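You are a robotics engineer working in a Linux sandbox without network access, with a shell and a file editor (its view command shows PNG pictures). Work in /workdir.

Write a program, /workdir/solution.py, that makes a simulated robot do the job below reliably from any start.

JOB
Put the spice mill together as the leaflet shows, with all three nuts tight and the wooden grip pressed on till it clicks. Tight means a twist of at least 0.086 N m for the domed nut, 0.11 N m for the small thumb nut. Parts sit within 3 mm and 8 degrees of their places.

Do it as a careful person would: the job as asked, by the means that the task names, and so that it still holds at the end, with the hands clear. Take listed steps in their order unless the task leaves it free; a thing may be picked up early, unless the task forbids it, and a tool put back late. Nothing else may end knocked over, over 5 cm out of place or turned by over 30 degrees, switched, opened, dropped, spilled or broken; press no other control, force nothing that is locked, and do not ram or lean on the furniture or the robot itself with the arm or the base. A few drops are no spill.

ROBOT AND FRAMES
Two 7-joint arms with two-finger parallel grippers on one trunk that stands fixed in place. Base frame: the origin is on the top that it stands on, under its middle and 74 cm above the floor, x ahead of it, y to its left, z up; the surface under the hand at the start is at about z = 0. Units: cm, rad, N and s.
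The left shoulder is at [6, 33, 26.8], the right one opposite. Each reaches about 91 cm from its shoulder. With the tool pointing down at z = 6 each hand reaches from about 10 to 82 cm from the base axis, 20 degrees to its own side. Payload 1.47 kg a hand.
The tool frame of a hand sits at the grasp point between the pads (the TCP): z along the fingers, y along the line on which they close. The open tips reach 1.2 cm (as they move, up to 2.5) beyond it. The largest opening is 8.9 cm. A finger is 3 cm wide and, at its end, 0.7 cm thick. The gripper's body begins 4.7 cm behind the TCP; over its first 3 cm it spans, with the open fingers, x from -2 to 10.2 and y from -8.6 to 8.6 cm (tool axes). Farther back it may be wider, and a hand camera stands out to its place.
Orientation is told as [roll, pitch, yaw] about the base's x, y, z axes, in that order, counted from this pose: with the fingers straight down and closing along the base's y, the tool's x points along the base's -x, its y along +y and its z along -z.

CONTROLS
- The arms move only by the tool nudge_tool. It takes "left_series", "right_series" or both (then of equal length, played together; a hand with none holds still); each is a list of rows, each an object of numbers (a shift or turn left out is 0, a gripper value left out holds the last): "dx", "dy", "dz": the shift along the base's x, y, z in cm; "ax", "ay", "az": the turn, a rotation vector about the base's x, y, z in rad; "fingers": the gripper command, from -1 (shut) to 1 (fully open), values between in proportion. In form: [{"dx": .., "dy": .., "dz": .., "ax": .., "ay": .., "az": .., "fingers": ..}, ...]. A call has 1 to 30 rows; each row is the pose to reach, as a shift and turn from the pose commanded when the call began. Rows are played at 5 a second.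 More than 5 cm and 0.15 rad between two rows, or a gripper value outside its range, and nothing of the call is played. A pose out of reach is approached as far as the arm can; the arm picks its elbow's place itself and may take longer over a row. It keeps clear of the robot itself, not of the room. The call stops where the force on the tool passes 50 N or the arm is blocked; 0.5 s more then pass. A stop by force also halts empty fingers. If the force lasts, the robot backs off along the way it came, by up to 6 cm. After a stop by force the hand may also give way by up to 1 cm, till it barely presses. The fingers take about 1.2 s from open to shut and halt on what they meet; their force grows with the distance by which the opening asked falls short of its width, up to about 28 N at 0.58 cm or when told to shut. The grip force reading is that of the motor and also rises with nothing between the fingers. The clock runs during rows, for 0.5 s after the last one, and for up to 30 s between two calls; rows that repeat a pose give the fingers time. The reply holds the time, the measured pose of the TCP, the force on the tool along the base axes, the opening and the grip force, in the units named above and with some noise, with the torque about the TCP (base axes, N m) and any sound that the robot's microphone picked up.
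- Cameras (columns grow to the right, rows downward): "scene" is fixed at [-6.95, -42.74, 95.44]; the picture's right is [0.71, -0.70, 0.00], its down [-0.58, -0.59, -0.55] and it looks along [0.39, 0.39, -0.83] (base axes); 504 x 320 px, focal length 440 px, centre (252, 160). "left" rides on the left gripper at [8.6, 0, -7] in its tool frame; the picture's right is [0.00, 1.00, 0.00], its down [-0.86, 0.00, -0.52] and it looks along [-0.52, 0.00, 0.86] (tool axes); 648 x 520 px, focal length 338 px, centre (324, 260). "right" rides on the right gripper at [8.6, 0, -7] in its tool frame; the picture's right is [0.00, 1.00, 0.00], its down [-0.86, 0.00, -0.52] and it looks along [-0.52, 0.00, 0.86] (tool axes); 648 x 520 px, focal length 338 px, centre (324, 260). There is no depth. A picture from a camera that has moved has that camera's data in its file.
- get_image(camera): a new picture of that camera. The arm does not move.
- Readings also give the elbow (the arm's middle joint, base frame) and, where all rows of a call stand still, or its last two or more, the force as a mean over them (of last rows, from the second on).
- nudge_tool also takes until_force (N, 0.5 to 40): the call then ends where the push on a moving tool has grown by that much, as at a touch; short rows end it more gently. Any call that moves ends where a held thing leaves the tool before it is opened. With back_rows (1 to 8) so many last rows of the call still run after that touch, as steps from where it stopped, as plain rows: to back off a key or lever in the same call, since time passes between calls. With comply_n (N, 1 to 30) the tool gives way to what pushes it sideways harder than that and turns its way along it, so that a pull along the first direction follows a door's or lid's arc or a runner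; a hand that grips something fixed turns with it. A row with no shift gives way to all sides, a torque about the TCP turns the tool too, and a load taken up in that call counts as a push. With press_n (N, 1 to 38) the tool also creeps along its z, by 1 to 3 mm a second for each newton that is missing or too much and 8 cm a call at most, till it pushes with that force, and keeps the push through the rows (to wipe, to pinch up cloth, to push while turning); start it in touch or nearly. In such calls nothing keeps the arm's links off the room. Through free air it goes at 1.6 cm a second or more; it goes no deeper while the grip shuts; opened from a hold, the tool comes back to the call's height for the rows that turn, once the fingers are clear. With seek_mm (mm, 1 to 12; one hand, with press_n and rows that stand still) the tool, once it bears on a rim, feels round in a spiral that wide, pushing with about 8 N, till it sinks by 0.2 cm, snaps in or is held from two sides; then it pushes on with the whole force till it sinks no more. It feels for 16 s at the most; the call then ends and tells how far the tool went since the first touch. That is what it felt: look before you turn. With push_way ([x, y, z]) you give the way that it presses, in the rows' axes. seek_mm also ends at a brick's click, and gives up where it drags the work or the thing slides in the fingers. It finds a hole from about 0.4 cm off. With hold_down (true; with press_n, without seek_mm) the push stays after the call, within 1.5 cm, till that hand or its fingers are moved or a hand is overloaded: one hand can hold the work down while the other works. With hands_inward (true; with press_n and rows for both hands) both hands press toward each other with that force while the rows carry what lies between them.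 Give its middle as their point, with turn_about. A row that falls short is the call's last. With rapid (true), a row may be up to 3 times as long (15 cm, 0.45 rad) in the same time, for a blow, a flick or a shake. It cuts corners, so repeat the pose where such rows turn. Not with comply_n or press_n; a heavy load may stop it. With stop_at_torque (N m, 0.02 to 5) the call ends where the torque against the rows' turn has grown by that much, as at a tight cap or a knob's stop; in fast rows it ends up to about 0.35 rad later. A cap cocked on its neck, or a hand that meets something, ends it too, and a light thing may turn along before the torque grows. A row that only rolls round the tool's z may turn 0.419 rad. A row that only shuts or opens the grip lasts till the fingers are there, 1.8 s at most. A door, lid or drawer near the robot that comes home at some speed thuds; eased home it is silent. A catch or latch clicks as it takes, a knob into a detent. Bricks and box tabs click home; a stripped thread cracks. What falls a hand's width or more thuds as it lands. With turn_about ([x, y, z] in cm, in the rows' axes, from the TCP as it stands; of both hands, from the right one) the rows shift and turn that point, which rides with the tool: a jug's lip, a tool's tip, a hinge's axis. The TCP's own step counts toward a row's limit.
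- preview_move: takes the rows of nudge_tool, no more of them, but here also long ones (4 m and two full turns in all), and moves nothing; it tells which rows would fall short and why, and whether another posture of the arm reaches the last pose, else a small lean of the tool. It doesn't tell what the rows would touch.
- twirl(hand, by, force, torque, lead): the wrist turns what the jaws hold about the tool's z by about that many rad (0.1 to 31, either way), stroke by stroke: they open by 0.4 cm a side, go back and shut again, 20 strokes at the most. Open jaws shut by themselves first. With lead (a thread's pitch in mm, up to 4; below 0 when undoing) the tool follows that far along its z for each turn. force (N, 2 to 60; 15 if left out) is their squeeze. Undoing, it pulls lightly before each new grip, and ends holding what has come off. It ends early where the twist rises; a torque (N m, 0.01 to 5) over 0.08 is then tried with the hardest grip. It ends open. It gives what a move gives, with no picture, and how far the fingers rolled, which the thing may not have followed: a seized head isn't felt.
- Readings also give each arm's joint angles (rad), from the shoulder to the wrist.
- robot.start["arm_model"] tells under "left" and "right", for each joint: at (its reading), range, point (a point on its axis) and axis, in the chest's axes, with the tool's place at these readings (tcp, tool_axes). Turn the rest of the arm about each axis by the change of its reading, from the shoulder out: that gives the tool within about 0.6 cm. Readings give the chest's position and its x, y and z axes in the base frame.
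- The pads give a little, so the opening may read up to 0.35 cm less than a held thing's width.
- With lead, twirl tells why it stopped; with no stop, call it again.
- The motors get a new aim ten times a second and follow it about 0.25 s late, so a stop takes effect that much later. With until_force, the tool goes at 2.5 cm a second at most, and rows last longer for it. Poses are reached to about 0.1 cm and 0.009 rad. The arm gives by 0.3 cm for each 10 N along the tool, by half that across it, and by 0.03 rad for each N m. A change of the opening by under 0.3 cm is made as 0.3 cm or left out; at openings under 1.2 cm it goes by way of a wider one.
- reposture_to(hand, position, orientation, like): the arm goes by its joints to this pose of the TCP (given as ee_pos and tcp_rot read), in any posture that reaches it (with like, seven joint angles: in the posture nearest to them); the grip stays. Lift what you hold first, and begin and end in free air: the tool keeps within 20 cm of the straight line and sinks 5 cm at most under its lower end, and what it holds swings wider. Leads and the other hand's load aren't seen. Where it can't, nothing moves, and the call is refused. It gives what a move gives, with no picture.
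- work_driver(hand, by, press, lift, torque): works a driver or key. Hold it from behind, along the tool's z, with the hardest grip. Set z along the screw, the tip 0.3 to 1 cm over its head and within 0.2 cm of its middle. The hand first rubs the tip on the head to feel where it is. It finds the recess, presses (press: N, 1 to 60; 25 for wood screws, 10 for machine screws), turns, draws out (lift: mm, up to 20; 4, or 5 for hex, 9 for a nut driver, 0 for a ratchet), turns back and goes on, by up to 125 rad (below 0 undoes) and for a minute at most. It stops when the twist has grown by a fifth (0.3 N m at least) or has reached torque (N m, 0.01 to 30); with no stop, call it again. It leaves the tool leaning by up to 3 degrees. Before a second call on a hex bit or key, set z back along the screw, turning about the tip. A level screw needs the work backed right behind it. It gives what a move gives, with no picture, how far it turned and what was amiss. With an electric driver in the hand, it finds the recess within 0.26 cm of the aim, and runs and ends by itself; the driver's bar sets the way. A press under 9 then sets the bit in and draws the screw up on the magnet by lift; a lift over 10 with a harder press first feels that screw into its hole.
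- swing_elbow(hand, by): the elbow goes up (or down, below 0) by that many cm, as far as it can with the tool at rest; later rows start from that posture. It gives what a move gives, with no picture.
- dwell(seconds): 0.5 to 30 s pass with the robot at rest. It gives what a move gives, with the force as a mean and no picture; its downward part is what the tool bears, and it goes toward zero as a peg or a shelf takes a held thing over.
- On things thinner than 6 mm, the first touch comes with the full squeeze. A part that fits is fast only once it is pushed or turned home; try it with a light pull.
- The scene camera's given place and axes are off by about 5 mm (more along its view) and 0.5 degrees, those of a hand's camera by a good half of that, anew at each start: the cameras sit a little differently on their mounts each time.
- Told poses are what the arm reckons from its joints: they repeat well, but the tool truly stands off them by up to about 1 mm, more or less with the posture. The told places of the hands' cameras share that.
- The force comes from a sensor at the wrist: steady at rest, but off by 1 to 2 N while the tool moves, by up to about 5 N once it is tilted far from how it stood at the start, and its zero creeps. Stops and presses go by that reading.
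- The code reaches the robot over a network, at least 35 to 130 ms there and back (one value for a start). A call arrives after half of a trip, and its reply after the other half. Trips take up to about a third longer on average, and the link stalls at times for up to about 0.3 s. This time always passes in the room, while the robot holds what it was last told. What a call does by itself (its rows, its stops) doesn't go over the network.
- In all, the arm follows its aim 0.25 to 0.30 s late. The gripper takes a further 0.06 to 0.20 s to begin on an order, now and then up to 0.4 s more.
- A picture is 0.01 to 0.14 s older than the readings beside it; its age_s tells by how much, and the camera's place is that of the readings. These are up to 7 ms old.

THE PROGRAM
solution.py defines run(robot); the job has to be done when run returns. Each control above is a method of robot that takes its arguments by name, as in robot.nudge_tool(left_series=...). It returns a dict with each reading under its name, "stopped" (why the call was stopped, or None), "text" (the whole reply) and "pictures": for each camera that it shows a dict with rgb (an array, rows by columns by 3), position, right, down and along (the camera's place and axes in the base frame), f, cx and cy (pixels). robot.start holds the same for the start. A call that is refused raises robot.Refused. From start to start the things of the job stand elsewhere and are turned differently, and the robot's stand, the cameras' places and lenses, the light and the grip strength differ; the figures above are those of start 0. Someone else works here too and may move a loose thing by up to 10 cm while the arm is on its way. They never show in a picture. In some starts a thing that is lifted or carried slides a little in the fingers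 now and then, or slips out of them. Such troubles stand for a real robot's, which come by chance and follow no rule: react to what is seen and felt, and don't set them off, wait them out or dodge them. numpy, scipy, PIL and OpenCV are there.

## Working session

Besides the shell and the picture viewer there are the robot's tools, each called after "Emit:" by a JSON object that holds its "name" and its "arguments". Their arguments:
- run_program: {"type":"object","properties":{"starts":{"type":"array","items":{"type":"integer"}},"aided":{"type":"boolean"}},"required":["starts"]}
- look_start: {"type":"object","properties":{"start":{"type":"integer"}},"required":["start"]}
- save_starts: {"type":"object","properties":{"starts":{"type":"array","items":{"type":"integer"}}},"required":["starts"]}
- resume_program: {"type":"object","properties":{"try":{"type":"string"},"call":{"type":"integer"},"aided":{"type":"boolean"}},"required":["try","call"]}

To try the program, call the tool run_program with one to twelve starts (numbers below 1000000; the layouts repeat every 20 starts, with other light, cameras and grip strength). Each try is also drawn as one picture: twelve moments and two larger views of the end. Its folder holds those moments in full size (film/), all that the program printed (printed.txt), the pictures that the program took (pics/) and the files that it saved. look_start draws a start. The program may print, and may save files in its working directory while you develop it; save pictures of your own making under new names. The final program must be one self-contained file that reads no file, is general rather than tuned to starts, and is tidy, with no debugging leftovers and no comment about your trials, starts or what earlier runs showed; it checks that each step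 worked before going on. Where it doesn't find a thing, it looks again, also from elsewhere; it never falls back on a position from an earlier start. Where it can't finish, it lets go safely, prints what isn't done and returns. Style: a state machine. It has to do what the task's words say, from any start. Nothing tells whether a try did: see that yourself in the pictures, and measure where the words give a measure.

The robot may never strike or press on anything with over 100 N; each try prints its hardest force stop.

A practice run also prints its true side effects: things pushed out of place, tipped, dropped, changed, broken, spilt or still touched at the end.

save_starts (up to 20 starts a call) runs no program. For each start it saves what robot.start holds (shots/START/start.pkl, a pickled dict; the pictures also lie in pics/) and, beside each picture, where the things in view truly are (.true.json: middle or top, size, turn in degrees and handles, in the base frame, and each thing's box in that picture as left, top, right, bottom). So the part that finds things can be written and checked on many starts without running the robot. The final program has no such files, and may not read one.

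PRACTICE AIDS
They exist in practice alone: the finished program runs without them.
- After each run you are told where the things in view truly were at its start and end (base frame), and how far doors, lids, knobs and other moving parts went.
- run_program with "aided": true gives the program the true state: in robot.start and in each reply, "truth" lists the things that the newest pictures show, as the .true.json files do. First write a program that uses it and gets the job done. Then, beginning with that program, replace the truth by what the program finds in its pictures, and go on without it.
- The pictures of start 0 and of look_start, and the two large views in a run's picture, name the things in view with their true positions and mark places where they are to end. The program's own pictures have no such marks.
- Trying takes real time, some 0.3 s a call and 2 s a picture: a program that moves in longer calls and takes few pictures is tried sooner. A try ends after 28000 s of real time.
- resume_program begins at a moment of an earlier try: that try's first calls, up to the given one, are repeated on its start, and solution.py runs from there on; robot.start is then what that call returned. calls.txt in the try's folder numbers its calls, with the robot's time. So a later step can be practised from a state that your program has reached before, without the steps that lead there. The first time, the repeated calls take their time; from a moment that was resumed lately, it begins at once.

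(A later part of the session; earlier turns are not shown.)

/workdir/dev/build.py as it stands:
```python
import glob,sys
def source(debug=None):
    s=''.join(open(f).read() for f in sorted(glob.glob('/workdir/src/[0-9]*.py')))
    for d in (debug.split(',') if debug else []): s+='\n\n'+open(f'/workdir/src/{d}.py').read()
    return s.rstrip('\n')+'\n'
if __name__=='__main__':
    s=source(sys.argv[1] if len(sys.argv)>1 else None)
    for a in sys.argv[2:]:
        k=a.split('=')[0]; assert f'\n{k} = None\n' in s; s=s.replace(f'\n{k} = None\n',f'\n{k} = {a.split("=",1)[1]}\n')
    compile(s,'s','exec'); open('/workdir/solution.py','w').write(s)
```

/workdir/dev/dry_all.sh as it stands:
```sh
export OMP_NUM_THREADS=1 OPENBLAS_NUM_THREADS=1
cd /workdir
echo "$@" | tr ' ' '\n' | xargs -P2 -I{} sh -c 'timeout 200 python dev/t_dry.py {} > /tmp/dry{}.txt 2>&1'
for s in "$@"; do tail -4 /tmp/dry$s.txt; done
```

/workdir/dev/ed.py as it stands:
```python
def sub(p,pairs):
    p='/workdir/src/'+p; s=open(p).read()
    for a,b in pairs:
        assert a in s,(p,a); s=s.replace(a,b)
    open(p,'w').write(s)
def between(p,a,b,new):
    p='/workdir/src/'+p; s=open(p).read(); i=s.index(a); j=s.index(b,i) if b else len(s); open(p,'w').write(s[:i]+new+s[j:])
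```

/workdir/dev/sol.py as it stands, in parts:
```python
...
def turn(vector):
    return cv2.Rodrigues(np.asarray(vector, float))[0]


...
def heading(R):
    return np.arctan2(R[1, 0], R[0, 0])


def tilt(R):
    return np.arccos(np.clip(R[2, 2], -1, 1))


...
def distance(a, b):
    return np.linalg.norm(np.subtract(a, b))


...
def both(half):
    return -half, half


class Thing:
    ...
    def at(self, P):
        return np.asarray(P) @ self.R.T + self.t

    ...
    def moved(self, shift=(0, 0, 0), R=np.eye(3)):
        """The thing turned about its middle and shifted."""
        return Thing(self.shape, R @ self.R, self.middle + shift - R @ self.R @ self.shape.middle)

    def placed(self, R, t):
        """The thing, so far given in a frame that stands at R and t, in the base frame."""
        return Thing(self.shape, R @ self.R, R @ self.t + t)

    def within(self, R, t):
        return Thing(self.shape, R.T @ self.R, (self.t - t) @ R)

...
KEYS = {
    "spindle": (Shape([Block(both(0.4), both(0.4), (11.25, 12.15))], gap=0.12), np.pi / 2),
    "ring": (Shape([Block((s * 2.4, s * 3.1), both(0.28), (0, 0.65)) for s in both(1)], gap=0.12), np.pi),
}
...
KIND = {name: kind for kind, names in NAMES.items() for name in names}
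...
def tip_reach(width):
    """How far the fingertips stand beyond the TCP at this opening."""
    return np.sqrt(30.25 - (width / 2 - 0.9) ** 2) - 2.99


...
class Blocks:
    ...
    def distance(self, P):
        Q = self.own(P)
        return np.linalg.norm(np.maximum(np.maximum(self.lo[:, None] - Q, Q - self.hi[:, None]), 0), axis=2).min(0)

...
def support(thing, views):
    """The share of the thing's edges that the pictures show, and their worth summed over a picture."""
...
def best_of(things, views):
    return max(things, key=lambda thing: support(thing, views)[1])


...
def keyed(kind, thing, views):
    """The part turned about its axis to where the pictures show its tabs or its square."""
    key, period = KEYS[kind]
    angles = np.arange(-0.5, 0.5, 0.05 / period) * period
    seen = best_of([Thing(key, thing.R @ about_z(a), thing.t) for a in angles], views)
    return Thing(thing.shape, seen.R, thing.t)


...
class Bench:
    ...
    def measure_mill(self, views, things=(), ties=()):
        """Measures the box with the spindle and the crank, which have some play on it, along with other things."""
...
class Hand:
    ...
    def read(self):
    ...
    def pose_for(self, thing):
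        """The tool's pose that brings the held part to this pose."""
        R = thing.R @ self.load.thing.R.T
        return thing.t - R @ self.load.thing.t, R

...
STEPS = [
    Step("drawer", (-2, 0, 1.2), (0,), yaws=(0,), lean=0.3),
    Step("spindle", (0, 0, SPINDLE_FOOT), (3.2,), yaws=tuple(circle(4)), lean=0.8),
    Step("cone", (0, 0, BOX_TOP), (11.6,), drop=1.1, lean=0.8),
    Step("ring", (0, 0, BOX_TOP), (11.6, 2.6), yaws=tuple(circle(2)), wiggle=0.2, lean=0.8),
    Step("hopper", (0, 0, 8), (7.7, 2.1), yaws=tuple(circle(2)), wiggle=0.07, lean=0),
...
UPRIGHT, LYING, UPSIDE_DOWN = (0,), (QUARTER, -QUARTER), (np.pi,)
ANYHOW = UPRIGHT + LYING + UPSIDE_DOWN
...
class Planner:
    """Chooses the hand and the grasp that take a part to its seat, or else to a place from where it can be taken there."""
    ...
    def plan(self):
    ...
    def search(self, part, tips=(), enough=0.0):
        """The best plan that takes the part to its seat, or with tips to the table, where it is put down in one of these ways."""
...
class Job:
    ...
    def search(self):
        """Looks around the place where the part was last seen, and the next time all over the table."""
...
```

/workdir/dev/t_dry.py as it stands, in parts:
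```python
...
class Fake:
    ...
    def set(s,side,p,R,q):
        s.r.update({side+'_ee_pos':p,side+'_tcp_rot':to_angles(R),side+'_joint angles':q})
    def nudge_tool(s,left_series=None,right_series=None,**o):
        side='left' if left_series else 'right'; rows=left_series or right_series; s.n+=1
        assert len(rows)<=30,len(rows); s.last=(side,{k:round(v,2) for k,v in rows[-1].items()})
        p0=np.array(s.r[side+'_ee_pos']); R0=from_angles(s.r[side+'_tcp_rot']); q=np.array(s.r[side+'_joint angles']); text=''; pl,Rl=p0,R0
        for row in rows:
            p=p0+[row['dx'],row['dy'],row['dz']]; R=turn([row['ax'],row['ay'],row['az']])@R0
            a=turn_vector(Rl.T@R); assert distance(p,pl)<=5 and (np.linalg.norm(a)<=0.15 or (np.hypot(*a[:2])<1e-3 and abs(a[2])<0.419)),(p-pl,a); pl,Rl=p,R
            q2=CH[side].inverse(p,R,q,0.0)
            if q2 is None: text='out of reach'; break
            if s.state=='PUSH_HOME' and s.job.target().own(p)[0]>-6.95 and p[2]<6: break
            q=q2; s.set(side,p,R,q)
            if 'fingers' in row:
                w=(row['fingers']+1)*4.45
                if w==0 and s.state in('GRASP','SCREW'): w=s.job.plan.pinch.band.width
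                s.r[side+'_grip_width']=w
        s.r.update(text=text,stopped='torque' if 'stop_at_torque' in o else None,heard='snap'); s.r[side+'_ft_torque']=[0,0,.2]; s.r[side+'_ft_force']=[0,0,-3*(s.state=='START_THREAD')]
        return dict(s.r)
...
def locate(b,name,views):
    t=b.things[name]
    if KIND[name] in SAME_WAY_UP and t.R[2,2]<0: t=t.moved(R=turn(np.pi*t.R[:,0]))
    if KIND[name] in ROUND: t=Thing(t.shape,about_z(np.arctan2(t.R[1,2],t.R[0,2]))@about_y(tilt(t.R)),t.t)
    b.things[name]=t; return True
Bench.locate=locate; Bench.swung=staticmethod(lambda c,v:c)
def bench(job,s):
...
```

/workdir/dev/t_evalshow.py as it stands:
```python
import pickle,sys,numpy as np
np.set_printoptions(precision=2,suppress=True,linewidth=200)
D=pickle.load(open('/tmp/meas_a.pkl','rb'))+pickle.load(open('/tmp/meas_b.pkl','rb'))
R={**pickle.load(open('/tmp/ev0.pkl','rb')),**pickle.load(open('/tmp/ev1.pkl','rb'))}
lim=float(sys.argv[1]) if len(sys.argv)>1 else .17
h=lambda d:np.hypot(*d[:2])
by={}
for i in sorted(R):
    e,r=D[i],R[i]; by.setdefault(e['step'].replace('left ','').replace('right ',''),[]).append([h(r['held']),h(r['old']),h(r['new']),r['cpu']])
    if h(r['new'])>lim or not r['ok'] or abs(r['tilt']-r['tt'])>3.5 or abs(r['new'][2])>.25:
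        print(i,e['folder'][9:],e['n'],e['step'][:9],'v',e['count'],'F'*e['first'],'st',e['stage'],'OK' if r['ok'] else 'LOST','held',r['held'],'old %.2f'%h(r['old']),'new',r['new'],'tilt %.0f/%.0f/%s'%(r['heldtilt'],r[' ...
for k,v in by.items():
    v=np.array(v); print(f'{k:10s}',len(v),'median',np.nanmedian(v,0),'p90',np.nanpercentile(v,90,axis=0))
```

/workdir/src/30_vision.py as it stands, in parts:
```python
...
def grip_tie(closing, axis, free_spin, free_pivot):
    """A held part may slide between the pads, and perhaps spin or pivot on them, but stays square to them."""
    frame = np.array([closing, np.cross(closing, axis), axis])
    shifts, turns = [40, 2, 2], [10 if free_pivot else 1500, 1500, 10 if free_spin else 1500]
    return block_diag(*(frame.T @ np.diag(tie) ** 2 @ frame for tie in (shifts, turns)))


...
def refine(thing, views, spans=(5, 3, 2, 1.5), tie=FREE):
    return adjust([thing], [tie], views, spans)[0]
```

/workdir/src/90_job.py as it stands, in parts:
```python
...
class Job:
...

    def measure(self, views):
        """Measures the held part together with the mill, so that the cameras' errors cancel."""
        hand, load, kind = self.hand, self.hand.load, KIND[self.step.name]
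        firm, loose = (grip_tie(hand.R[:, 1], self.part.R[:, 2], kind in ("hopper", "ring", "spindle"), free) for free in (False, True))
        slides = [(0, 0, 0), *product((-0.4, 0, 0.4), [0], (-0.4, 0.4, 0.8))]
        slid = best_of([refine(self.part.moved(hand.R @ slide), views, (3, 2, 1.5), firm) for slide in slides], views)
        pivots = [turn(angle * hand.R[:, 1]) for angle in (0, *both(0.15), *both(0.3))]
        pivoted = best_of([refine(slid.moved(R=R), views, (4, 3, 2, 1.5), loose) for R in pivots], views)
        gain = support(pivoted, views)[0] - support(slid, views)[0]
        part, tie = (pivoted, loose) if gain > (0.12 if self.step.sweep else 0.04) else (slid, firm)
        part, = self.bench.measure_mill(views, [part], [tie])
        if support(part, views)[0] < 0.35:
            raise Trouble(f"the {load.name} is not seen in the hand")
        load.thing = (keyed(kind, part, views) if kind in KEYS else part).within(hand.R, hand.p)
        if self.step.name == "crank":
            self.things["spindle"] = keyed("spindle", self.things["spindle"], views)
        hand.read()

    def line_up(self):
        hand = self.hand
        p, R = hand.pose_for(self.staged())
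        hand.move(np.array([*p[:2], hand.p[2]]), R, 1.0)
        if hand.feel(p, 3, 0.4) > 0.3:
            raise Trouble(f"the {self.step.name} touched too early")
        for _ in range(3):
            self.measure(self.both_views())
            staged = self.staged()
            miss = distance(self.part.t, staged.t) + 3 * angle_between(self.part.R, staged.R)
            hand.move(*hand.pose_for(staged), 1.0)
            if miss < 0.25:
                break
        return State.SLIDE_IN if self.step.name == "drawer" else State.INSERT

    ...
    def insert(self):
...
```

```bash
cd /workdir; export OMP_NUM_THREADS=1 OPENBLAS_NUM_THREADS=1; python - <<'E'
import sys; sys.path.insert(0,'dev')
from ed import *
sub('30_vision.py',[('''    """A held part may slide between the pads, and perhaps spin or pivot on them, but stays square to them."""
    frame = np.array([closing, np.cross(closing, axis), axis])
    shifts, turns = [40, 2, 2], [10 if free_pivot else 1500, 1500, 10 if free_spin else 1500]
    return block_diag(*(frame.T @ np.diag(tie) ** 2 @ frame for tie in (shifts, turns)))
''','''    """A held part may shift a little between the pads, and perhaps spin or pivot on them, but stays square to them."""
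    frame = np.array([closing, np.cross(closing, axis), axis])
    turns = [10 if free_pivot else 1500, 1500, 10 if free_spin else 1500]
    return block_diag(35 ** 2 * np.eye(3), frame.T @ np.diag(turns) ** 2 @ frame)
''')])
between('90_job.py','    def measure(self, views):','    def line_up(self):','''    def measure(self, views):
        """Measures the held part together with the mill, so that the cameras' errors cancel.

        The part counts as sitting the way it was grasped, unless the pictures clearly show that it has slid or pivoted."""
        hand, load, kind = self.hand, self.hand.load, KIND[self.step.name]
        grasped = load.anchor.placed(hand.R, hand.p)
        firm, loose = (grip_tie(hand.R[:, 1], grasped.R[:, 2], kind in ("hopper", "ring", "spindle"), free) for free in (False, True))

        def fit(starts, tie):
            return best_of([refine(start, views, (3, 3, 2, 1.5), tie) for start in starts], views)

        def pivoted(thing):
            return fit([thing.moved(R=turn(angle * hand.R[:, 1])) for angle in (0, *both(0.15), *both(0.3))], loose)

        slides = product((-0.6, -0.3, 0, 0.3, 0.6), [0], (-0.4, 0, 0.3, 0.6, 0.9))
        still, slid = fit([grasped], firm), fit([self.part, *(grasped.moved(hand.R @ slide) for slide in slides)], firm)
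        for_slide = 0.1 if sum(support(slid, [view])[0] > 0 for view in views) > 1 else 0.2
        for_pivot = 0.15 if self.step.sweep else 0.05
        options = [(still, firm, 0), (slid, firm, for_slide), (pivoted(still), loose, for_pivot), (pivoted(slid), loose, for_slide + for_pivot)]
        part, tie, doubt = max(options, key=lambda option: support(option[0], views)[0] - option[2])
        part, = self.bench.measure_mill(views, [part], [tie])
        load.thing = (keyed(kind, part, views) if kind in KEYS else part).within(hand.R, hand.p)
        if support(part, views)[0] > support(still, views)[0] + 0.22:
            load.anchor = load.thing
        if self.step.name == "crank":
            self.things["spindle"] = keyed("spindle", self.things["spindle"], views)
        hand.read()
        self.notes=doubt

''')
E
(python dev/t_eval.py /tmp/ev0.pkl 0/2 & python dev/t_eval.py /tmp/ev1.pkl 1/2; wait) 2>&1 | tail; python dev/t_evalshow.py 0.2
```

```text
0 20 48 drawer v 2 F st 0 OK held [-0.36  0.11  0.03] old 0.39 new [-0.37  0.1  -0.  ] tilt 0/0/0 sup 0.47 0
1 20 52 drawer v 2  st 0 OK held [-0.34  0.06 -0.04] old 0.31 new [-0.36  0.05 -0.12] tilt 0/0/0 sup 0.51 0
8 20 176 ring v 2 F st 0 OK held [-0.25  0.06 -0.02] old 0.11 new [-0.24  0.05 -0.05] tilt 0/0/1 sup 0.52 0
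12 20 206 ring v 2  st 1 OK held [ 0.19 -0.24 -0.01] old 0.20 new [ 0.2  -0.23  0.01] tilt 3/3/4 sup 0.47 0
13 20 209 ring v 2  st 1 OK held [ 0.25 -0.19  0.01] old 0.27 new [ 0.25 -0.17  0.02] tilt 3/3/3 sup 0.46 0
15 20 572 right thu v 2  st 0 OK held [ 0.06  0.   -0.03] old nan new [-0.44  0.37 -0.62] tilt 0/0/1 sup 0.34 0.1
22 20 636 right thu v 2  st 0 OK held [0.1  0.05 0.  ] old 0.21 new [ 0.61 -0.32 -0.92] tilt 0/0/1 sup 0.27 0.1
39 20 1098 grip v 2 F st 0 OK held [ 0.06 -0.   -0.13] old 0.05 new [ 0.05  0.03 -0.13] tilt 1/1/5 sup 0.73 0
40 20 1102 grip v 2  st 0 OK held [ 0.07 -0.06 -0.11] old 0.12 new [ 0.09 -0.08 -0.11] tilt 2/9/4 sup 0.72 0.05
41 20 1105 grip v 2  st 0 OK held [ 0.08 -0.04 -0.05] old 0.13 new [ 0.05 -0.   -0.06] tilt 7/7/3 sup 0.62 0
64 23 795 grip v 2  st 0 OK held [-0.1   0.1  -0.01] old 0.04 new [-0.04  0.02 -0.04] tilt 2/5/1 sup 0.71 0.05
65 25 48 drawer v 2 F st 0 OK held [-0.32  0.06 -0.  ] old 0.34 new [-0.33  0.04  0.01] tilt 0/0/0 sup 0.46 0
66 25 52 drawer v 2  st 0 OK held [-0.38 -0.01  0.02] old 0.39 new [-0.39 -0.04  0.03] tilt 0/0/0 sup 0.53 0
67 25 62 drawer v 2  st 0 OK held [-0.4   0.01 -0.04] old 0.49 new [-0.43  0.    0.05] tilt 0/0/0 sup 0.53 0
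68 25 72 drawer v 2  st 0 OK held [-0.22  0.03 -0.01] old 0.29 new [-0.21 -0.   -0.01] tilt 0/0/0 sup 0.54 0
69 25 109 spindle v 2 F st 0 OK held [-0.07  0.21 -0.06] old 0.21 new [-0.03  0.22 -0.05] tilt 0/0/1 sup 0.46 0
70 25 113 spindle v 2  st 0 OK held [-0.04  0.13 -0.03] old 0.12 new [-0.03 -0.   -0.64] tilt 0/0/1 sup 0.63 0.1
74 25 156 cone v 2  st 0 OK held [-0.16  0.18  0.06] old 0.24 new [-0.16  0.2   0.06] tilt 4/4/4 sup 0.58 0
75 25 218 ring v 2 F st 0 OK held [-0.18  0.13 -0.06] old 0.21 new [-0.19  0.18 -0.06] tilt 0/0/0 sup 0.62 0
76 25 222 ring v 2  st 0 OK held [-0.19  0.06 -0.07] old 0.16 new [-0.19  0.13 -0.06] tilt 0/0/0 sup 0.63 0
77 25 230 ring v 2  st 1 OK held [-0.22 -0.01 -0.01] old 0.05 new [-0.21  0.03 -0.03] tilt 0/0/1 sup 0.48 0
82 25 466 right thu v 2 F st 0 OK held [ 0.27  0.09 -0.05] old nan new [ 0.26  0.09 -0.04] tilt 0/0/1 sup 0.17 0
88 27 154 cone v 2 F st 0 OK held [ 0.02  0.3  -0.01] old 0.13 new [ 0.01  0.27 -0.03] tilt 0/0/0 sup 0.76 0
96 27 230 ring v 2  st 1 OK held [ 0.03  0.26 -0.15] old 0.05 new [ 0.04  0.25 -0.19] tilt 1/1/4 sup 0.48 0
97 27 245 ring v 2  st 1 OK held [ 0.1   0.22 -0.24] old 0.12 new [ 0.11  0.22 -0.23] tilt 1/14/11 sup 0.62 0.05
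98 27 248 ring v 2  st 1 OK held [ 0.04  0.26 -0.19] old 0.14 new [ 0.06  0.27 -0.17] tilt 10/10/8 sup 0.61 0
99 27 263 ring v 2  st 1 OK held [-0.05  0.3  -0.21] old 0.09 new [-0.02  0.3  -0.2 ] tilt 10/10/8 sup 0.59 0
100 27 278 ring v 2  st 1 OK held [ 0.05  0.27 -0.22] old 0.05 new [ 0.04  0.28 -0.15] tilt 10/10/9 sup 0.60 0
148 30 181 ring v 2  st 0 OK held [ 0.14  0.16 -0.06] old 0.17 new [ 0.15  0.17 -0.01] tilt 0/0/0 sup 0.53 0
156 30 442 right thu v 2 F st 0 OK held [-0.11  0.08 -0.04] old 0.23 new [-0.19  0.08  0.03] tilt 0/2/2 sup 0.60 0.15
179 34 184 ring v 2  st 1 OK held [0.06 0.04 0.05] old 0.06 new [0.02 0.02 0.05] tilt 0/5/0 sup 0.54 0.05
182 34 588 right thu v 2 F st 0 OK held [-0.    0.01 -0.03] old 0.09 new [-0.26  0.1  -0.07] tilt 0/0/1 sup 0.66 0.2
183 34 592 right thu v 2  st 0 OK held [-0.18  0.1  -0.05] old 0.09 new [-0.18  0.09 -0.05] tilt 0/0/1 sup 0.63 0
198 34 870 washer v 2  st 0 OK held [-0.06 -0.19  0.11] old 0.08 new [-0.06 -0.19  0.11] tilt 1/1/1 sup 0.73 0
205 34 951 washer v 2  st 0 OK held [-0.02 -0.2   0.03] old 0.14 new [-0.02 -0.22  0.07] tilt 0/0/1 sup 0.75 0
216 36 299 cone v 2 F st 0 OK held [0.05 0.23 0.3 ] old 0.10 new [0.08 0.24 0.3 ] tilt 0/0/1 sup 0.57 0
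217 36 303 cone v 2  st 0 OK held [ 0.03 -0.05  0.34] old 0.09 new [ 0.03 -0.05  0.34] tilt 0/0/1 sup 0.59 0
218 37 48 drawer v 2 F st 0 OK held [-0.1   0.22  0.01] old 0.20 new [-0.08  0.19  0.  ] tilt 0/0/0 sup 0.52 0
229 38 252 drawer v 2 F st 0 OK held [-0.19  0.11  0.16] old 0.21 new [-0.2   0.15  0.15] tilt 0/0/1 sup 0.48 0
230 38 256 drawer v 2  st 0 OK held [-0.18  0.15  0.13] old 0.13 new [-0.18  0.21  0.11] tilt 0/0/1 sup 0.54 0
231 38 259 drawer v 2  st 0 OK held [-0.16  0.1   0.17] old 0.12 new [-0.19  0.15  0.14] tilt 2/2/2 sup 0.53 0
drawer     27 median [0.12 0.1  0.11 0.69] p90 [0.36 0.38 0.37 0.75]
spindle    24 median [0.08 0.08 0.07 0.56] p90 [0.15 0.13 0.12 0.59]
cone       20 median [0.12 0.08 0.09 0.45] p90 [0.23 0.14 0.26 0.47]
ring       54 median [0.13 0.09 0.1  0.76] p90 [0.27 0.17 0.26 0.79]
thumb nut  29 median [0.11 0.12 0.11 0.37] p90 [0.18 0.32 0.27 0.43]
cover      19 median [0.09 0.07 0.09 0.52] p90 [0.13 0.13 0.12 0.54]
collar     4 median [0.11 0.14 0.12 0.37] p90 [0.16 0.24 0.16 0.39]
crank      10 median [0.05 0.06 0.05 0.69] p90 [0.11 0.08 0.13 0.72]
washer     23 median [0.16 0.14 0.16 0.55] p90 [0.19 0.42 0.2  2.22]
domed nut  6 median [0.13 0.09 0.11 0.67] p90 [0.14 0.29 0.13 0.68]
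grip       5 median [0.09 0.05 0.05 0.61] p90 [0.12 0.13 0.09 0.65]
hopper     11 median [0.11 0.08 0.1  1.15] p90 [0.18 0.17 0.16 1.22]
```

```bash
cd /workdir; export OMP_NUM_THREADS=1 OPENBLAS_NUM_THREADS=1; python - <<'E'
import sys; sys.path.insert(0,'dev')
from ed import *
sub('90_job.py',[("key=lambda option: support(option[0], views)[0] - option[2])","key=lambda option: max(support(option[0], views)[0], 0.35) - option[2])")])
E
for t in 8 14 22; do sed -i "s/return block_diag([0-9]* \*\* 2 \* np.eye(3)/return block_diag($t ** 2 * np.eye(3)/" src/30_vision.py; (python dev/t_eval.py /tmp/ev0.pkl 0/2 & python dev/t_eval.py /tmp/ev1.pkl 1/2; wait) 2>&1 | tail; echo TIE $t; python dev/t_evalshow.py 0.25 | grep -v drawer | cut -c1-150; done
```

```text
TIE 8
39 20 1098 grip v 2 F st 0 OK held [ 0.06 -0.01 -0.13] old 0.05 new [ 0.05  0.04 -0.03] tilt 1/1/5 sup 0.72 0
40 20 1102 grip v 2  st 0 OK held [ 0.07 -0.06 -0.11] old 0.12 new [ 0.08 -0.08 -0.09] tilt 2/8/4 sup 0.72 0.05
41 20 1105 grip v 2  st 0 OK held [ 0.1  -0.05 -0.05] old 0.13 new [0.05 0.02 0.06] tilt 7/7/3 sup 0.64 0
74 25 156 cone v 2  st 0 OK held [-0.16  0.18  0.06] old 0.24 new [-0.13  0.24  0.07] tilt 4/4/4 sup 0.61 0
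75 25 218 ring v 2 F st 0 OK held [-0.17  0.12 -0.06] old 0.21 new [-0.19  0.2  -0.06] tilt 0/0/0 sup 0.62 0
110 27 380 ring v 2  st 1 OK held [-0.    0.02 -0.06] old 0.13 new [-0.13  0.67  0.29] tilt 0/0/5 sup 0.62 0.1
111 27 383 ring v 2  st 1 OK held [-0.04  0.03 -0.12] old 0.12 new [ 0.03 -0.02 -0.16] tilt 1/9/5 sup 0.52 0.05
216 36 299 cone v 2 F st 0 OK held [0.06 0.23 0.3 ] old 0.10 new [0.07 0.31 0.28] tilt 0/0/1 sup 0.60 0
217 36 303 cone v 2  st 0 OK held [ 0.03 -0.05  0.34] old 0.09 new [0.04 0.07 0.32] tilt 0/0/1 sup 0.61 0
spindle    24 median [0.08 0.08 0.09 0.58] p90 [0.16 0.13 0.16 0.64]
cone       20 median [0.12 0.08 0.09 0.48] p90 [0.24 0.14 0.18 0.5 ]
ring       54 median [0.08 0.09 0.07 0.78] p90 [0.22 0.17 0.19 0.86]
thumb nut  29 median [0.11 0.12 0.1  0.39] p90 [0.17 0.32 0.14 0.45]
cover      19 median [0.09 0.07 0.08 0.54] p90 [0.13 0.13 0.12 0.55]
collar     4 median [0.11 0.14 0.06 0.38] p90 [0.16 0.24 0.09 0.41]
crank      10 median [0.05 0.06 0.06 0.7 ] p90 [0.1  0.08 0.08 0.73]
washer     23 median [0.12 0.14 0.18 0.61] p90 [0.17 0.42 0.24 2.44]
domed nut  6 median [0.13 0.09 0.09 0.63] p90 [0.14 0.29 0.12 0.64]
grip       5 median [0.1  0.05 0.06 0.58] p90 [0.13 0.13 0.1  0.6 ]
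hopper     11 median [0.11 0.08 0.11 1.23] p90 [0.17 0.17 0.14 1.28]
TIE 14
39 20 1098 grip v 2 F st 0 OK held [ 0.06 -0.01 -0.13] old 0.05 new [ 0.05  0.04 -0.04] tilt 1/1/5 sup 0.71 0
40 20 1102 grip v 2  st 0 OK held [ 0.07 -0.07 -0.11] old 0.12 new [ 0.08 -0.08 -0.08] tilt 2/8/4 sup 0.72 0.05
41 20 1105 grip v 2  st 0 OK held [ 0.09 -0.05 -0.05] old 0.13 new [0.05 0.02 0.04] tilt 7/7/3 sup 0.64 0
74 25 156 cone v 2  st 0 OK held [-0.16  0.18  0.06] old 0.24 new [-0.14  0.24  0.07] tilt 4/4/4 sup 0.60 0
75 25 218 ring v 2 F st 0 OK held [-0.18  0.12 -0.06] old 0.21 new [-0.19  0.2  -0.06] tilt 0/0/0 sup 0.62 0
82 25 466 right thu v 2 F st 0 OK held [ 0.27  0.09 -0.05] old nan new [ 0.26  0.06 -0.05] tilt 0/0/1 sup 0.19 0
104 27 326 ring v 2  st 1 OK held [ 0.05  0.05 -0.03] old 0.11 new [ 0.1  -0.02 -0.11] tilt 3/11/5 sup 0.66 0.05
216 36 299 cone v 2 F st 0 OK held [0.06 0.23 0.3 ] old 0.10 new [0.08 0.3  0.29] tilt 0/0/1 sup 0.59 0
217 36 303 cone v 2  st 0 OK held [ 0.03 -0.05  0.34] old 0.09 new [0.05 0.04 0.32] tilt 0/0/1 sup 0.61 0
spindle    24 median [0.08 0.08 0.09 0.63] p90 [0.16 0.13 0.13 0.68]
cone       20 median [0.12 0.08 0.09 0.51] p90 [0.24 0.14 0.18 0.53]
ring       54 median [0.09 0.09 0.08 0.9 ] p90 [0.22 0.17 0.2  0.95]
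thumb nut  29 median [0.11 0.12 0.09 0.41] p90 [0.16 0.32 0.18 0.48]
cover      19 median [0.09 0.07 0.08 0.58] p90 [0.13 0.13 0.12 0.6 ]
collar     4 median [0.11 0.14 0.08 0.39] p90 [0.16 0.24 0.1  0.4 ]
crank      10 median [0.05 0.06 0.06 0.72] p90 [0.1  0.08 0.09 0.77]
washer     23 median [0.13 0.14 0.18 0.59] p90 [0.19 0.42 0.21 2.29]
domed nut  6 median [0.13 0.09 0.09 0.71] p90 [0.14 0.29 0.12 0.74]
grip       5 median [0.1  0.05 0.06 0.7 ] p90 [0.13 0.13 0.09 0.71]
hopper     11 median [0.11 0.08 0.11 1.32] p90 [0.17 0.17 0.14 1.39]
TIE 22
8 20 176 ring v 2 F st 0 OK held [-0.26  0.06 -0.02] old 0.11 new [-0.25  0.05 -0.05] tilt 0/0/1 sup 0.52 0
12 20 206 ring v 2  st 1 OK held [ 0.19 -0.23 -0.01] old 0.20 new [ 0.2  -0.21  0.01] tilt 3/3/4 sup 0.48 0
13 20 209 ring v 2  st 1 OK held [ 0.25 -0.18  0.01] old 0.27 new [ 0.26 -0.11  0.01] tilt 3/3/3 sup 0.48 0
39 20 1098 grip v 2 F st 0 OK held [ 0.06 -0.01 -0.13] old 0.05 new [ 0.05  0.03 -0.11] tilt 1/1/5 sup 0.72 0
40 20 1102 grip v 2  st 0 OK held [ 0.07 -0.07 -0.11] old 0.12 new [ 0.09 -0.08 -0.11] tilt 2/9/4 sup 0.71 0.05
63 23 791 grip v 2 F st 0 OK held [-0.02  0.04  0.09] old 0.04 new [ 0.04 -0.02  0.03] tilt 1/5/1 sup 0.69 0.05
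64 23 795 grip v 2  st 0 OK held [-0.11  0.1  -0.01] old 0.04 new [-0.03  0.02 -0.05] tilt 2/5/1 sup 0.70 0.05
69 25 109 spindle v 2 F st 0 OK held [-0.07  0.22 -0.06] old 0.21 new [-0.37  0.23 -0.33] tilt 0/0/1 sup 0.53 0.1
74 25 156 cone v 2  st 0 OK held [-0.16  0.18  0.06] old 0.24 new [-0.16  0.22  0.06] tilt 4/4/4 sup 0.61 0
75 25 218 ring v 2 F st 0 OK held [-0.18  0.12 -0.06] old 0.21 new [-0.19  0.2  -0.06] tilt 0/0/0 sup 0.62 0
82 25 466 right thu v 2 F st 0 OK held [ 0.27  0.09 -0.05] old nan new [ 0.26  0.09 -0.04] tilt 0/0/1 sup 0.17 0
197 34 867 washer v 2  st 0 OK held [-0.02 -0.08 -0.03] old 0.11 new [ 0.01 -0.71 -0.19] tilt 4/3/2 sup 0.70 0.25
198 34 870 washer v 2  st 0 OK held [ 0.01 -0.76 -0.17] old 0.08 new [-0.   -0.75 -0.18] tilt 3/3/1 sup 0.74 0
199 34 873 washer v 2  st 0 OK held [-0.04 -0.7  -0.22] old 0.13 new [-0.06 -0.68 -0.24] tilt 3/3/1 sup 0.71 0
200 34 888 washer v 2  st 0 OK held [ 0.09 -0.73 -0.25] old 0.15 new [ 0.08 -0.73 -0.26] tilt 3/3/2 sup 0.75 0
201 34 903 washer v 2  st 0 OK held [ 0.03 -0.71 -0.2 ] old 0.11 new [ 0.01 -0.71 -0.19] tilt 3/3/1 sup 0.76 0
202 34 906 washer v 2  st 0 OK held [ 0.12 -0.73 -0.18] old 0.13 new [ 0.11 -0.73 -0.18] tilt 3/3/2 sup 0.74 0
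203 34 921 washer v 2  st 0 OK held [ 0.04 -0.76 -0.25] old 0.12 new [ 0.03 -0.75 -0.27] tilt 3/3/2 sup 0.72 0
204 34 936 washer v 2  st 0 OK held [ 0.11 -0.75 -0.18] old 0.10 new [ 0.1  -0.75 -0.17] tilt 3/3/1 sup 0.75 0
205 34 951 washer v 2  st 0 OK held [ 0.04 -0.78 -0.24] old 0.14 new [ 0.04 -0.79 -0.21] tilt 3/3/1 sup 0.74 0
206 34 966 washer v 2  st 0 OK held [ 0.05 -0.74 -0.27] old 0.09 new [ 0.06 -0.74 -0.25] tilt 3/3/1 sup 0.70 0
207 34 981 washer v 2  st 0 OK held [ 0.02 -0.73 -0.21] old 0.09 new [ 0.01 -0.72 -0.22] tilt 3/3/1 sup 0.73 0
208 34 996 washer v 2  st 0 OK held [ 0.06 -0.76 -0.21] old 0.14 new [ 0.05 -0.76 -0.21] tilt 3/3/1 sup 0.74 0
209 34 1011 washer v 2  st 0 OK held [ 0.08 -0.76 -0.24] old 0.14 new [ 0.07 -0.77 -0.22] tilt 3/3/2 sup 0.71 0
216 36 299 cone v 2 F st 0 OK held [0.05 0.24 0.3 ] old 0.10 new [0.08 0.28 0.29] tilt 0/0/1 sup 0.59 0
217 36 303 cone v 2  st 0 OK held [ 0.03 -0.05  0.34] old 0.09 new [0.06 0.01 0.33] tilt 0/0/1 sup 0.61 0
spindle    24 median [0.08 0.08 0.08 0.61] p90 [0.15 0.13 0.14 0.68]
cone       20 median [0.12 0.08 0.1  0.49] p90 [0.24 0.14 0.21 0.51]
ring       54 median [0.12 0.09 0.08 0.85] p90 [0.21 0.17 0.23 0.94]
thumb nut  29 median [0.08 0.12 0.09 0.41] p90 [0.16 0.32 0.19 0.48]
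cover      19 median [0.09 0.07 0.08 0.54] p90 [0.13 0.13 0.12 0.58]
collar     4 median [0.11 0.14 0.11 0.41] p90 [0.16 0.24 0.14 0.41]
crank      10 median [0.06 0.06 0.05 0.75] p90 [0.1  0.08 0.11 0.78]
washer     23 median [0.7  0.14 0.71 0.61] p90 [0.76 0.42 0.76 2.31]
domed nut  6 median [0.13 0.09 0.11 0.71] p90 [0.14 0.29 0.12 0.73]
grip       5 median [0.1  0.05 0.06 0.62] p90 [0.13 0.13 0.11 0.7 ]
hopper     11 median [0.11 0.08 0.1  1.31] p90 [0.18 0.17 0.16 1.39]
```

```bash
cd /workdir; export OMP_NUM_THREADS=1 OPENBLAS_NUM_THREADS=1; sed -i "s/return block_diag([0-9]* \*\* 2 \* np.eye(3)/return block_diag(14 ** 2 * np.eye(3)/" src/30_vision.py; python - <<'E'
import sys; sys.path.insert(0,'dev')
from ed import *
sub('90_job.py',[("""            return best_of([refine(start, views, (3, 3, 2, 1.5), tie) for start in starts], views)
""","""            return max((refine(start, views, (3, 3, 2, 1.5), tie) for start in starts),
                       key=lambda thing: support(thing, views)[0] - 0.1 * distance(thing.middle, grasped.middle))
"""),("        self.notes=doubt\n",""),("part, tie, doubt = max(","part, tie, _ = max(")])
s=open('dev/t_dry.py').read()
s=s.replace("Bench.swung=staticmethod(lambda c,v:c)","Bench.swung=lambda b,c,v:c")
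s=s.replace("""            q=q2; s.set(side,p,R,q)
""","""            if 'until_force' in o and row['dz']<0:
                h=s.job.left if side=='left' else s.job.right
                if s.state=='SET_DOWN' and p[2]<h.pose_for(s.job.plan.goal.thing)[0][2]+s.job.plan.goal.drop-0.3: touched=True; break
                if s.state=='PRESS_ON' and p[2]<s.job.part.at([0,0,3.2])[2]+tip_reach(1.4): touched=True; break
            q=q2; s.set(side,p,R,q)
""").replace("text=''; pl,Rl","text=''; touched=False; pl,Rl").replace("stopped='torque' if 'stop_at_torque' in o else None,heard='snap')","stopped='torque' if 'stop_at_torque' in o else 'touch' if touched else None,heard='snap'*(s.state=='PRESS_ON'))")
s=s.replace("s.r[side+'_ft_torque']=[0,0,.2]; s.r[side+'_ft_force']=[0,0,-3*(s.state=='START_THREAD')]","s.r[side+'_ft_torque']=[0,0,.2*(s.state=='SCREW' and len(rows)==4)]; s.r[side+'_ft_force']=[0,0,-3*(s.state=='START_THREAD')]")
open('dev/t_dry.py','w').write(s)
E
ls /tmp/bench*.pkl | wc -l; bash dev/dry_all.sh 0 1
```

```text
20
--- 0
The spice mill is put together.
drawe:l 0.8 l-0.2; spind:l 0.0 l0.0; cone:l 1.9 l-0.6 d0.6; ring:l 0.7 l-0.6; hoppe:l 1.0 l0.0; left :r>DOWN 0.8 l-0.6; left :r 0.6 l0.0; right:r>DOWN 0.6 l-0.4; right:l 0.1 l0.0; cover:r 0.4 l-0.2; colla:r 0.8 l-0.2; crank:r 0.1 l0.0; washe:r 1.3 l-0.4 o0.7; domed:r>DOWN 1.4 l0.4 d0.0; domed:l 0.1 l0.0; grip:r>DOWN 1.0 l-1.6; grip:l 0.7 l1.0
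480 140 {'FIND': 5, 'CHOOSE': 27, 'CARRY': 15, 'CHECK': 2}
--- 1
CHOOSE no way to grasp the cone ['choose:1875'] [(array([45.2, 27.2, 12.6]), array([ 0.08, -0.22,  0.11,  2.68, -0.27,  0.45, -2.37])), (array([ 20., -55.,  32.]), array([-1.  , -0.76,  0.  ,  2.41,  0.  ,  1.49, -0.01]))] ('left', array([45.2, 27.2, 12.6]), array([ 0.  , -0.28,  0.35]), array([ 0.08, -0.22,  0.11,  2.68, -0.27,  0.45, -2.37]))
```

```bash
cd /workdir; bash dev/dry_all.sh 2 3 4 5 6 7 8 9 10 11 12 13 14 15 16 17 18 19 | cut -c1-420
```

```text
Still running in the background as job /tmp/bash_jobs.1000/ec828927a474 (pid 9184).
```

```bash
cd /workdir; cat /tmp/bash_jobs.1000/ec828927a474/rc; cat /tmp/bash_jobs.1000/ec828927a474/stdout; ps aux | grep t_dry | head -5
```

```text
agent     9190  0.0  0.0   3660  2420 ?        S    18:15   0:00 xargs -P2 -I{} sh -c timeout 200 python dev/t_dry.py {} > /tmp/dry{}.txt 2>&1
agent     9251  0.0  0.1   5260  4136 ?        S    18:26   0:00 sh -c timeout 200 python dev/t_dry.py 19 > /tmp/dry19.txt 2>&1
agent     9252  0.0  0.0   7696  3292 ?        S    18:26   0:00 timeout 200 python dev/t_dry.py 19
agent     9358  0.0  0.0   4320  2620 ?        S    18:27   0:00 grep t_drycat: /tmp/bash_jobs.1000/ec828927a474/rc: No such file or directory
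```

```bash
cd /workdir; sleep 25; for s in 2 3 4 5 6 7 8 9 10 11 12 13 14 15 16 17 18 19; do tail -4 /tmp/dry$s.txt | cut -c1-430; done
```

```text
--- 2
The spice mill is put together.
drawe:l 1.6 l-0.2; spind:l 0.0 l0.0; cone:l 1.7 l-0.6 d0.6; ring:l 0.9 l-0.6; hoppe:l 0.7 l0.0; left :r 1.4 l0.0; right:r>DOWN 1.7 l-0.2; right:l 0.0 l0.0; cover:r 0.1 l0.0; colla:r 0.7 l0.4; crank:r 2.2 l0.0; washe:l 1.0 l0.0 o0.7; domed:l 1.1 l0.0; grip:r 0.8 l1.0
445 129 {'FIND': 4, 'CHOOSE': 36, 'CARRY': 14, 'CHECK': 2}
--- 3
The spice mill is put together.
drawe:l 1.6 l-0.2; spind:l 0.0 l0.0; cone:l 2.3 l0.6 d0.9; ring:l 0.9 l-0.6; hoppe:l 0.7 l0.0; left :r 1.0 l0.0; right:r>DOWN 1.1 l-0.6; right:l 0.2 l0.0; cover:r 0.2 l0.2; colla:r 0.8 l0.4; crank:r 0.3 l0.0; washe:l 1.0 l0.0 o0.7; domed:r>DOWN 2.8 l-0.8 d0.4; domed:l 0.3 l0.0; grip:r 1.6 l1.0
468 132 {'FIND': 5, 'CHOOSE': 32, 'GRASP': 1, 'CARRY': 16, 'CHECK': 2}
--- 4
The spice mill is put together.
drawe:l 1.1 l-0.2; spind:l 0.0 l0.0; cone:l 1.8 l-0.6 d0.6; ring:l 0.8 l-0.6; hoppe:l 1.0 l0.0; left :r>DOWN 1.3 l-0.6; left :r 0.6 l0.0; right:r>DOWN 1.6 l-0.2; right:l 0.4 l0.0; cover:r 0.3 l-0.2; colla:r 0.1 l0.0; crank:r 1.2 l0.0 o0.7; washe:r 1.1 l-0.2 o0.7; domed:r>DOWN 0.9 l0.2; domed:l 0.5 l0.0; grip:r 0.3 l-1.0
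477 134 {'FIND': 5, 'CHOOSE': 38, 'CARRY': 13, 'CHECK': 3}
--- 5
The spice mill is put together.
drawe:l 0.8 l-0.2; spind:l 0.0 l0.0; cone:l 1.8 l-0.4 d1.1; ring:l 1.0 l-0.6; hoppe:l 1.1 l0.0; left :r>DOWN 1.3 l-0.6; left :r 0.6 l0.0; right:r>DOWN 2.2 l-1.8; right:r>DOWN 2.7 l-0.6 d0.0; right:l 0.1 l0.0; cover:r 0.2 l-0.2; colla:r 0.5 l0.0; crank:r 1.5 l0.0; washe:r 1.3 l-0.4 o0.7; domed:l 0.5 l0.0; grip:r 1.4 l-1.0
477 137 {'FIND': 9, 'CHOOSE': 36, 'CARRY': 11, 'CHECK': 3}
--- 6
The spice mill is put together.
drawe:l 1.5 l-0.2; spind:l 0.0 l0.0; cone:l 1.9 l-0.6 d0.6; ring:l 1.0 l-0.6; hoppe:l 0.7 l0.0; left :r 1.1 l0.0; right:r 2.2 l0.0; cover:l 0.0 l0.0; colla:r 0.5 l0.0; crank:r 0.1 l0.0; washe:l 1.0 l0.0 o0.7; domed:l 0.5 l0.0; grip:r 0.8 l1.0
430 124 {'FIND': 4, 'CHOOSE': 26, 'CARRY': 13, 'CHECK': 4}
--- 7
The spice mill is put together.
drawe:r>DOWN 1.0 l0.0; drawe:l 0.4 l-0.2; spind:l 0.0 l0.0; cone:l 1.9 l-0.6 d0.6; ring:l 0.9 l-0.6; hoppe:l 1.0 l0.0; left :r>DOWN 2.1 l-0.6; left :r 0.8 l0.0; right:r>DOWN 0.7 l-0.4; right:l 0.3 l0.0; cover:r 0.2 l-0.2; colla:r 0.6 l0.4; crank:r 0.7 l0.0; washe:r 1.3 l-0.4 o0.7; domed:r>DOWN 1.7 l-0.2; domed:l 0.3 l0.0; grip:r 0.7 l1.0
505 137 {'FIND': 9, 'CHOOSE': 44, 'GRASP': 1, 'CARRY': 15, 'CHECK': 3}
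--- 8
The spice mill is put together.
drawe:l 1.4 l-0.2; spind:l 0.0 l0.0; cone:l 1.9 l-0.6 d0.6; ring:l 0.9 l-0.6; hoppe:l>DOWN 1.3 l-0.6; hoppe:l 1.1 l0.0; left :r>DOWN 1.1 l-0.6; left :r 0.3 l0.0; right:r>DOWN 2.3 l-0.6; right:r 1.8 l0.0; cover:r 0.4 l-0.2; colla:r 0.1 l0.0; crank:r 0.4 l0.0; washe:r 1.4 l-0.4 o0.7; domed:r>DOWN 3.8 l-0.2; domed:l 0.7 l0.0; grip:r 1.7 l-1.0
484 136 {'FIND': 8, 'CHOOSE': 64, 'CARRY': 18, 'CHECK': 5}
--- 9
The spice mill is put together.
drawe:l 0.7 l-0.2; spind:l 0.0 l0.0; cone:l>DOWN 1.8 l0.0; cone:r 1.8 l-0.6 d0.6; ring:l 1.0 l-0.4; hoppe:l 0.3 l0.0; left :r>DOWN 1.0 l-0.6; left :r 0.6 l0.0; right:r>DOWN 1.3 l-0.6; right:l 0.2 l0.0; cover:r 0.3 l-0.2; colla:r 0.2 l0.0; crank:r 0.2 l0.0; washe:r 1.6 l-0.4 o0.7; domed:r>DOWN 0.7 l0.0; domed:l 0.3 l0.0; grip:r 1.2 l-1.0
497 138 {'FIND': 7, 'CHOOSE': 78, 'GRASP': 1, 'CARRY': 15, 'CHECK': 3}
--- 10
The spice mill is put together.
drawe:l 1.4 l-0.2; spind:l 0.0 l0.0; cone:l 2.1 l0.6 d0.6; ring:l 0.8 l-0.6; hoppe:l>DOWN 1.3 l-0.6; hoppe:l 1.0 l0.0; left :r>DOWN 1.3 l-0.6; left :r 0.7 l0.0; right:r>DOWN 1.7 l-0.6; right:l 0.5 l0.0; cover:r 0.5 l-0.4; colla:r 0.3 l0.0; crank:r 0.6 l0.0; washe:r 1.5 l-0.4 o0.7; domed:r>DOWN 2.7 l0.0; domed:l 0.4 l0.0; grip:r 0.8 l-1.0
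493 137 {'FIND': 8, 'CHOOSE': 72, 'CARRY': 18, 'CHECK': 3}
--- 11
The spice mill is put together.
drawe:l>DOWN 1.3 l-0.6; drawe:l 0.9 l-0.2; spind:l 0.0 l0.0; cone:l 2.2 l-0.6 d0.6; ring:l 1.0 l-0.6; hoppe:l>DOWN 1.5 l-0.6; hoppe:l 1.4 l0.0; left :r>DOWN 2.1 l-0.6; left :r 0.4 l0.0; right:r>DOWN 1.0 l-0.6; right:l 0.2 l0.0; cover:r 0.4 l-0.2; colla:r 0.6 l0.4; crank:r 0.3 l-0.2 d0.2; washe:r 1.3 l-0.4 o0.7; domed:l 0.4 l0.0; grip:l 1.9 l1.0
494 138 {'FIND': 10, 'CHOOSE': 51, 'GRASP': 1, 'CARRY': 16, 'CHECK': 3}
--- 12
The spice mill is put together.
drawe:l>DOWN 3.1 l-0.6; drawe:l 1.8 l-0.2; spind:l 0.0 l0.0; cone:l 2.6 l0.6 d0.9; ring:l 0.9 l-0.6; hoppe:l>DOWN 1.2 l-0.6; hoppe:l 1.0 l0.0; left :r>DOWN 1.8 l-0.6; left :r 1.5 l0.0; right:r>DOWN 2.7 l-0.6; right:r 1.8 l0.0; cover:r 0.5 l-0.4; colla:r 0.7 l-0.2; crank:r 0.8 l0.0; washe:r 1.3 l-0.4 o0.7; domed:l 0.3 l0.0; grip:r>DOWN 1.8 l-2.2; grip:r 1.4 l-1.0
536 147 {'FIND': 10, 'CHOOSE': 82, 'CARRY': 19, 'CHECK': 4}
--- 13
The spice mill is put together.
drawe:l 0.8 l-0.2; spind:l 0.0 l0.0; cone:l 1.9 l-0.6 d0.6; ring:l 0.9 l-0.6; hoppe:l 1.0 l0.0; left :r>DOWN 3.3 l-0.6; left :r 1.2 l0.0; right:r>DOWN 2.3 l-0.6; right:l 0.4 l0.0; cover:r 0.1 l0.2; colla:r 0.9 l-0.4; crank:r 1.4 l0.0; washe:r 1.4 l-0.4 o0.7; domed:r>DOWN 1.6 l-0.2; domed:l 0.9 l0.0; grip:r 0.7 l1.0
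483 137 {'FIND': 6, 'CHOOSE': 44, 'CARRY': 16, 'CHECK': 2}
--- 14
The spice mill is put together.
drawe:l 0.8 l-0.2; spind:l 0.0 l0.0; cone:l 2.1 l-0.6 d0.6; ring:l 0.8 l-0.6; hoppe:l 1.0 l0.0; left :r>DOWN 4.9 l2.6; left :r>DOWN 3.6 l0.8; left :r 1.0 l0.0; right:r>DOWN 1.2 l-0.6; right:l 0.3 l0.0; cover:r 0.2 l-0.2; colla:r 1.0 l-0.6; crank:r 0.2 l0.0; washe:r 1.3 l-0.4 o0.7; domed:l 0.8 l0.0; grip:r>DOWN 0.9 l-1.8; grip:l 0.9 l1.0
490 140 {'FIND': 10, 'CHOOSE': 49, 'GRASP': 1, 'CARRY': 18, 'CHECK': 4}
--- 15
The spice mill is put together.
drawe:l 1.4 l-0.2; spind:l 0.0 l0.0; cone:l 1.7 l-0.6 d0.6; ring:l 0.9 l-0.6; hoppe:l 0.7 l0.0; left :r 0.6 l0.0; right:r>DOWN 1.3 l-0.6; right:l 0.2 l0.0; cover:r 0.2 l0.2; colla:r 0.2 l0.0; crank:r 1.9 l0.0; washe:l 1.0 l0.0 o0.7; domed:r>DOWN 1.1 l0.2; domed:l 0.3 l0.0; grip:r 0.7 l1.0
466 133 {'FIND': 6, 'CHOOSE': 39, 'GRASP': 1, 'CARRY': 15, 'CHECK': 3}
--- 16
The spice mill is put together.
drawe:l>DOWN 2.2 l-0.4 d0.0; drawe:l 1.4 l-0.2; spind:l 0.0 l0.0; cone:l 1.8 l-0.6 d0.6; ring:l 1.0 l-0.6; hoppe:l>DOWN 1.2 l-0.6; hoppe:l 1.0 l0.0; left :r>DOWN 0.8 l-0.6; left :r 0.3 l0.0; right:r>DOWN 1.9 l-0.6; right:r 1.8 l0.0; cover:r 0.4 l-0.2; colla:r 0.3 l0.0; crank:l>DOWN 4.6 l-0.4; crank:l 1.7 l0.0; washe:r 1.3 l-0.4 o0.7; domed:r>DOWN 1.5 l-0.2; domed:l 0.8 l0.0; grip:r 1.0 l-1.0
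527 143 {'FIND': 7, 'CHOOSE': 85, 'GRASP': 1, 'CARRY': 17, 'CHECK': 4}
--- 17
The spice mill is put together.
drawe:l 0.8 l-0.2; spind:l 0.0 l0.0; cone:l 2.1 l0.6 d0.6; ring:l 1.0 l-0.6; hoppe:l 0.1 l0.0; left :r 0.7 l0.0; right:r>DOWN 1.4 l-0.6; right:l 0.0 l0.0; cover:r 0.2 l-0.2; colla:r 0.8 l0.6; crank:r 1.1 l0.0; washe:r 1.3 l-0.4 o0.7; domed:r>DOWN 1.1 l-0.2; domed:l 0.1 l0.0; grip:l 2.1 l-1.0
442 131 {'FIND': 7, 'CHOOSE': 36, 'CARRY': 12, 'CHECK': 4}
--- 18
The spice mill is put together.
drawe:r 0.8 l-0.2; spind:r 0.0 l0.0; cone:r 1.5 l-0.4 d1.1; ring:l 1.0 l0.6; hoppe:l 0.3 l0.0; left :r 1.2 l0.0; right:r>DOWN 1.0 l-0.6; right:r 0.4 l0.0; cover:r 0.3 l-0.2; colla:r 0.7 l0.4; crank:r 1.2 l0.0; washe:r 1.7 l-0.4 o0.7; domed:r>DOWN 0.2 l0.0; domed:l 0.2 l0.0; grip:r 0.7 l-1.0
472 132 {'FIND': 7, 'CHOOSE': 41, 'CARRY': 15, 'CHECK': 6}
```

```bash
cd /workdir; export OMP_NUM_THREADS=1 OPENBLAS_NUM_THREADS=1; tail -3 /tmp/dry19.txt | cut -c1-400; cat > /tmp/x.py <<'E'
import sys; sys.argv=sys.argv[:1]; sys.path.insert(0,'/workdir/dev')
from t_dry import *
r=Fake(); job=Job(r); r.job=job; bench(job,1)
for n,t in job.things.items(): print(n,t.middle,round(np.degrees(tilt(t.R))),round(np.degrees(heading(t.R))))
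print([ (t['centre'],t['tilt']) for t in survey_data(1)[1] if 'cone' in t['name']])
job.step=STEPS[2]; Bench.locate(job.bench,'cone',[])
P=Planner(job.rig,job.step,[]); part=job.part
for tips in ((),UPRIGHT,LYING,UPSIDE_DOWN,ANYHOW):
    p=P.search(part,tips); print(tips,p and (p.cost,p.hand.side,p.pinch))
E
python /tmp/x.py
```

```text
The spice mill is put together.
drawe:l>DOWN 1.4 l-0.4 d0.0; drawe:l 0.6 l-0.2; spind:l 0.0 l0.0; cone:l 1.8 l-0.6 d0.6; ring:l 0.9 l-0.6; hoppe:l>DOWN 1.2 l-0.6; hoppe:l 1.0 l0.0; left :r>DOWN 1.3 l-0.2; left :r 0.5 l0.0; right:r>DOWN 2.4 l-0.6; right:l 0.1 l0.0; cover:r 0.2 l-0.2; colla:r 0.7 l-0.2; crank:r 1.4 l-0.2; washe:r 1.3 l-0.4 o0.7; domed:r>DOWN 1.6 l-0.4; domed:l 0.8 l0.0; grip:r 0.7 l1.0
516 140 {'FIND': 11, 'CHOOSE': 59, 'CARRY': 16, 'CHECK': 3}
box [38.22 11.21  4.76] 0 -10
leaflet [57.61 21.37 13.29] 0 0
holder [41.46 29.21  2.29] 0 0
rails [ 42.4  -10.15   1.23] 0 0
peg [22.41 -5.12  1.66] 0 0
napkin 11 [59.3  55.1   3.75] 0 63
right thumb nut [  7.87 -20.77   1.  ] 0 -9
ring [42.44 46.05  1.79] 0 -3
hopper [27.91 41.85  3.29] 0 90
cone [48.3  28.38  1.17] 0 178
drawer [25.54 30.37  2.39] 0 0
spindle [41.46 29.21  7.44] 0 0
collar [33.02 -2.32  1.3 ] 0 125
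crank [46.23 -3.94  1.93] 9 -170
washer [22.41 -5.12  1.96] 0 0
cover [ 35.4  -13.82   2.1 ] 0 164
left thumb nut [ 25.58 -14.77   1.8 ] 0 -111
grip [ 45.43 -17.03   2.  ] 90 -142
domed nut [ 37.4  -24.63   1.52] 23 -91
[([45.3, 33.0, 1.8], 0)]
() None
(0,) None
(1.5707963267948966, -1.5707963267948966) None
(3.141592653589793,) None
(0, 1.5707963267948966, -1.5707963267948966, 3.141592653589793) None
```

```bash
cd /workdir; python dev/build.py debug && cp -r src old/src029
```

```text
(no output)
```

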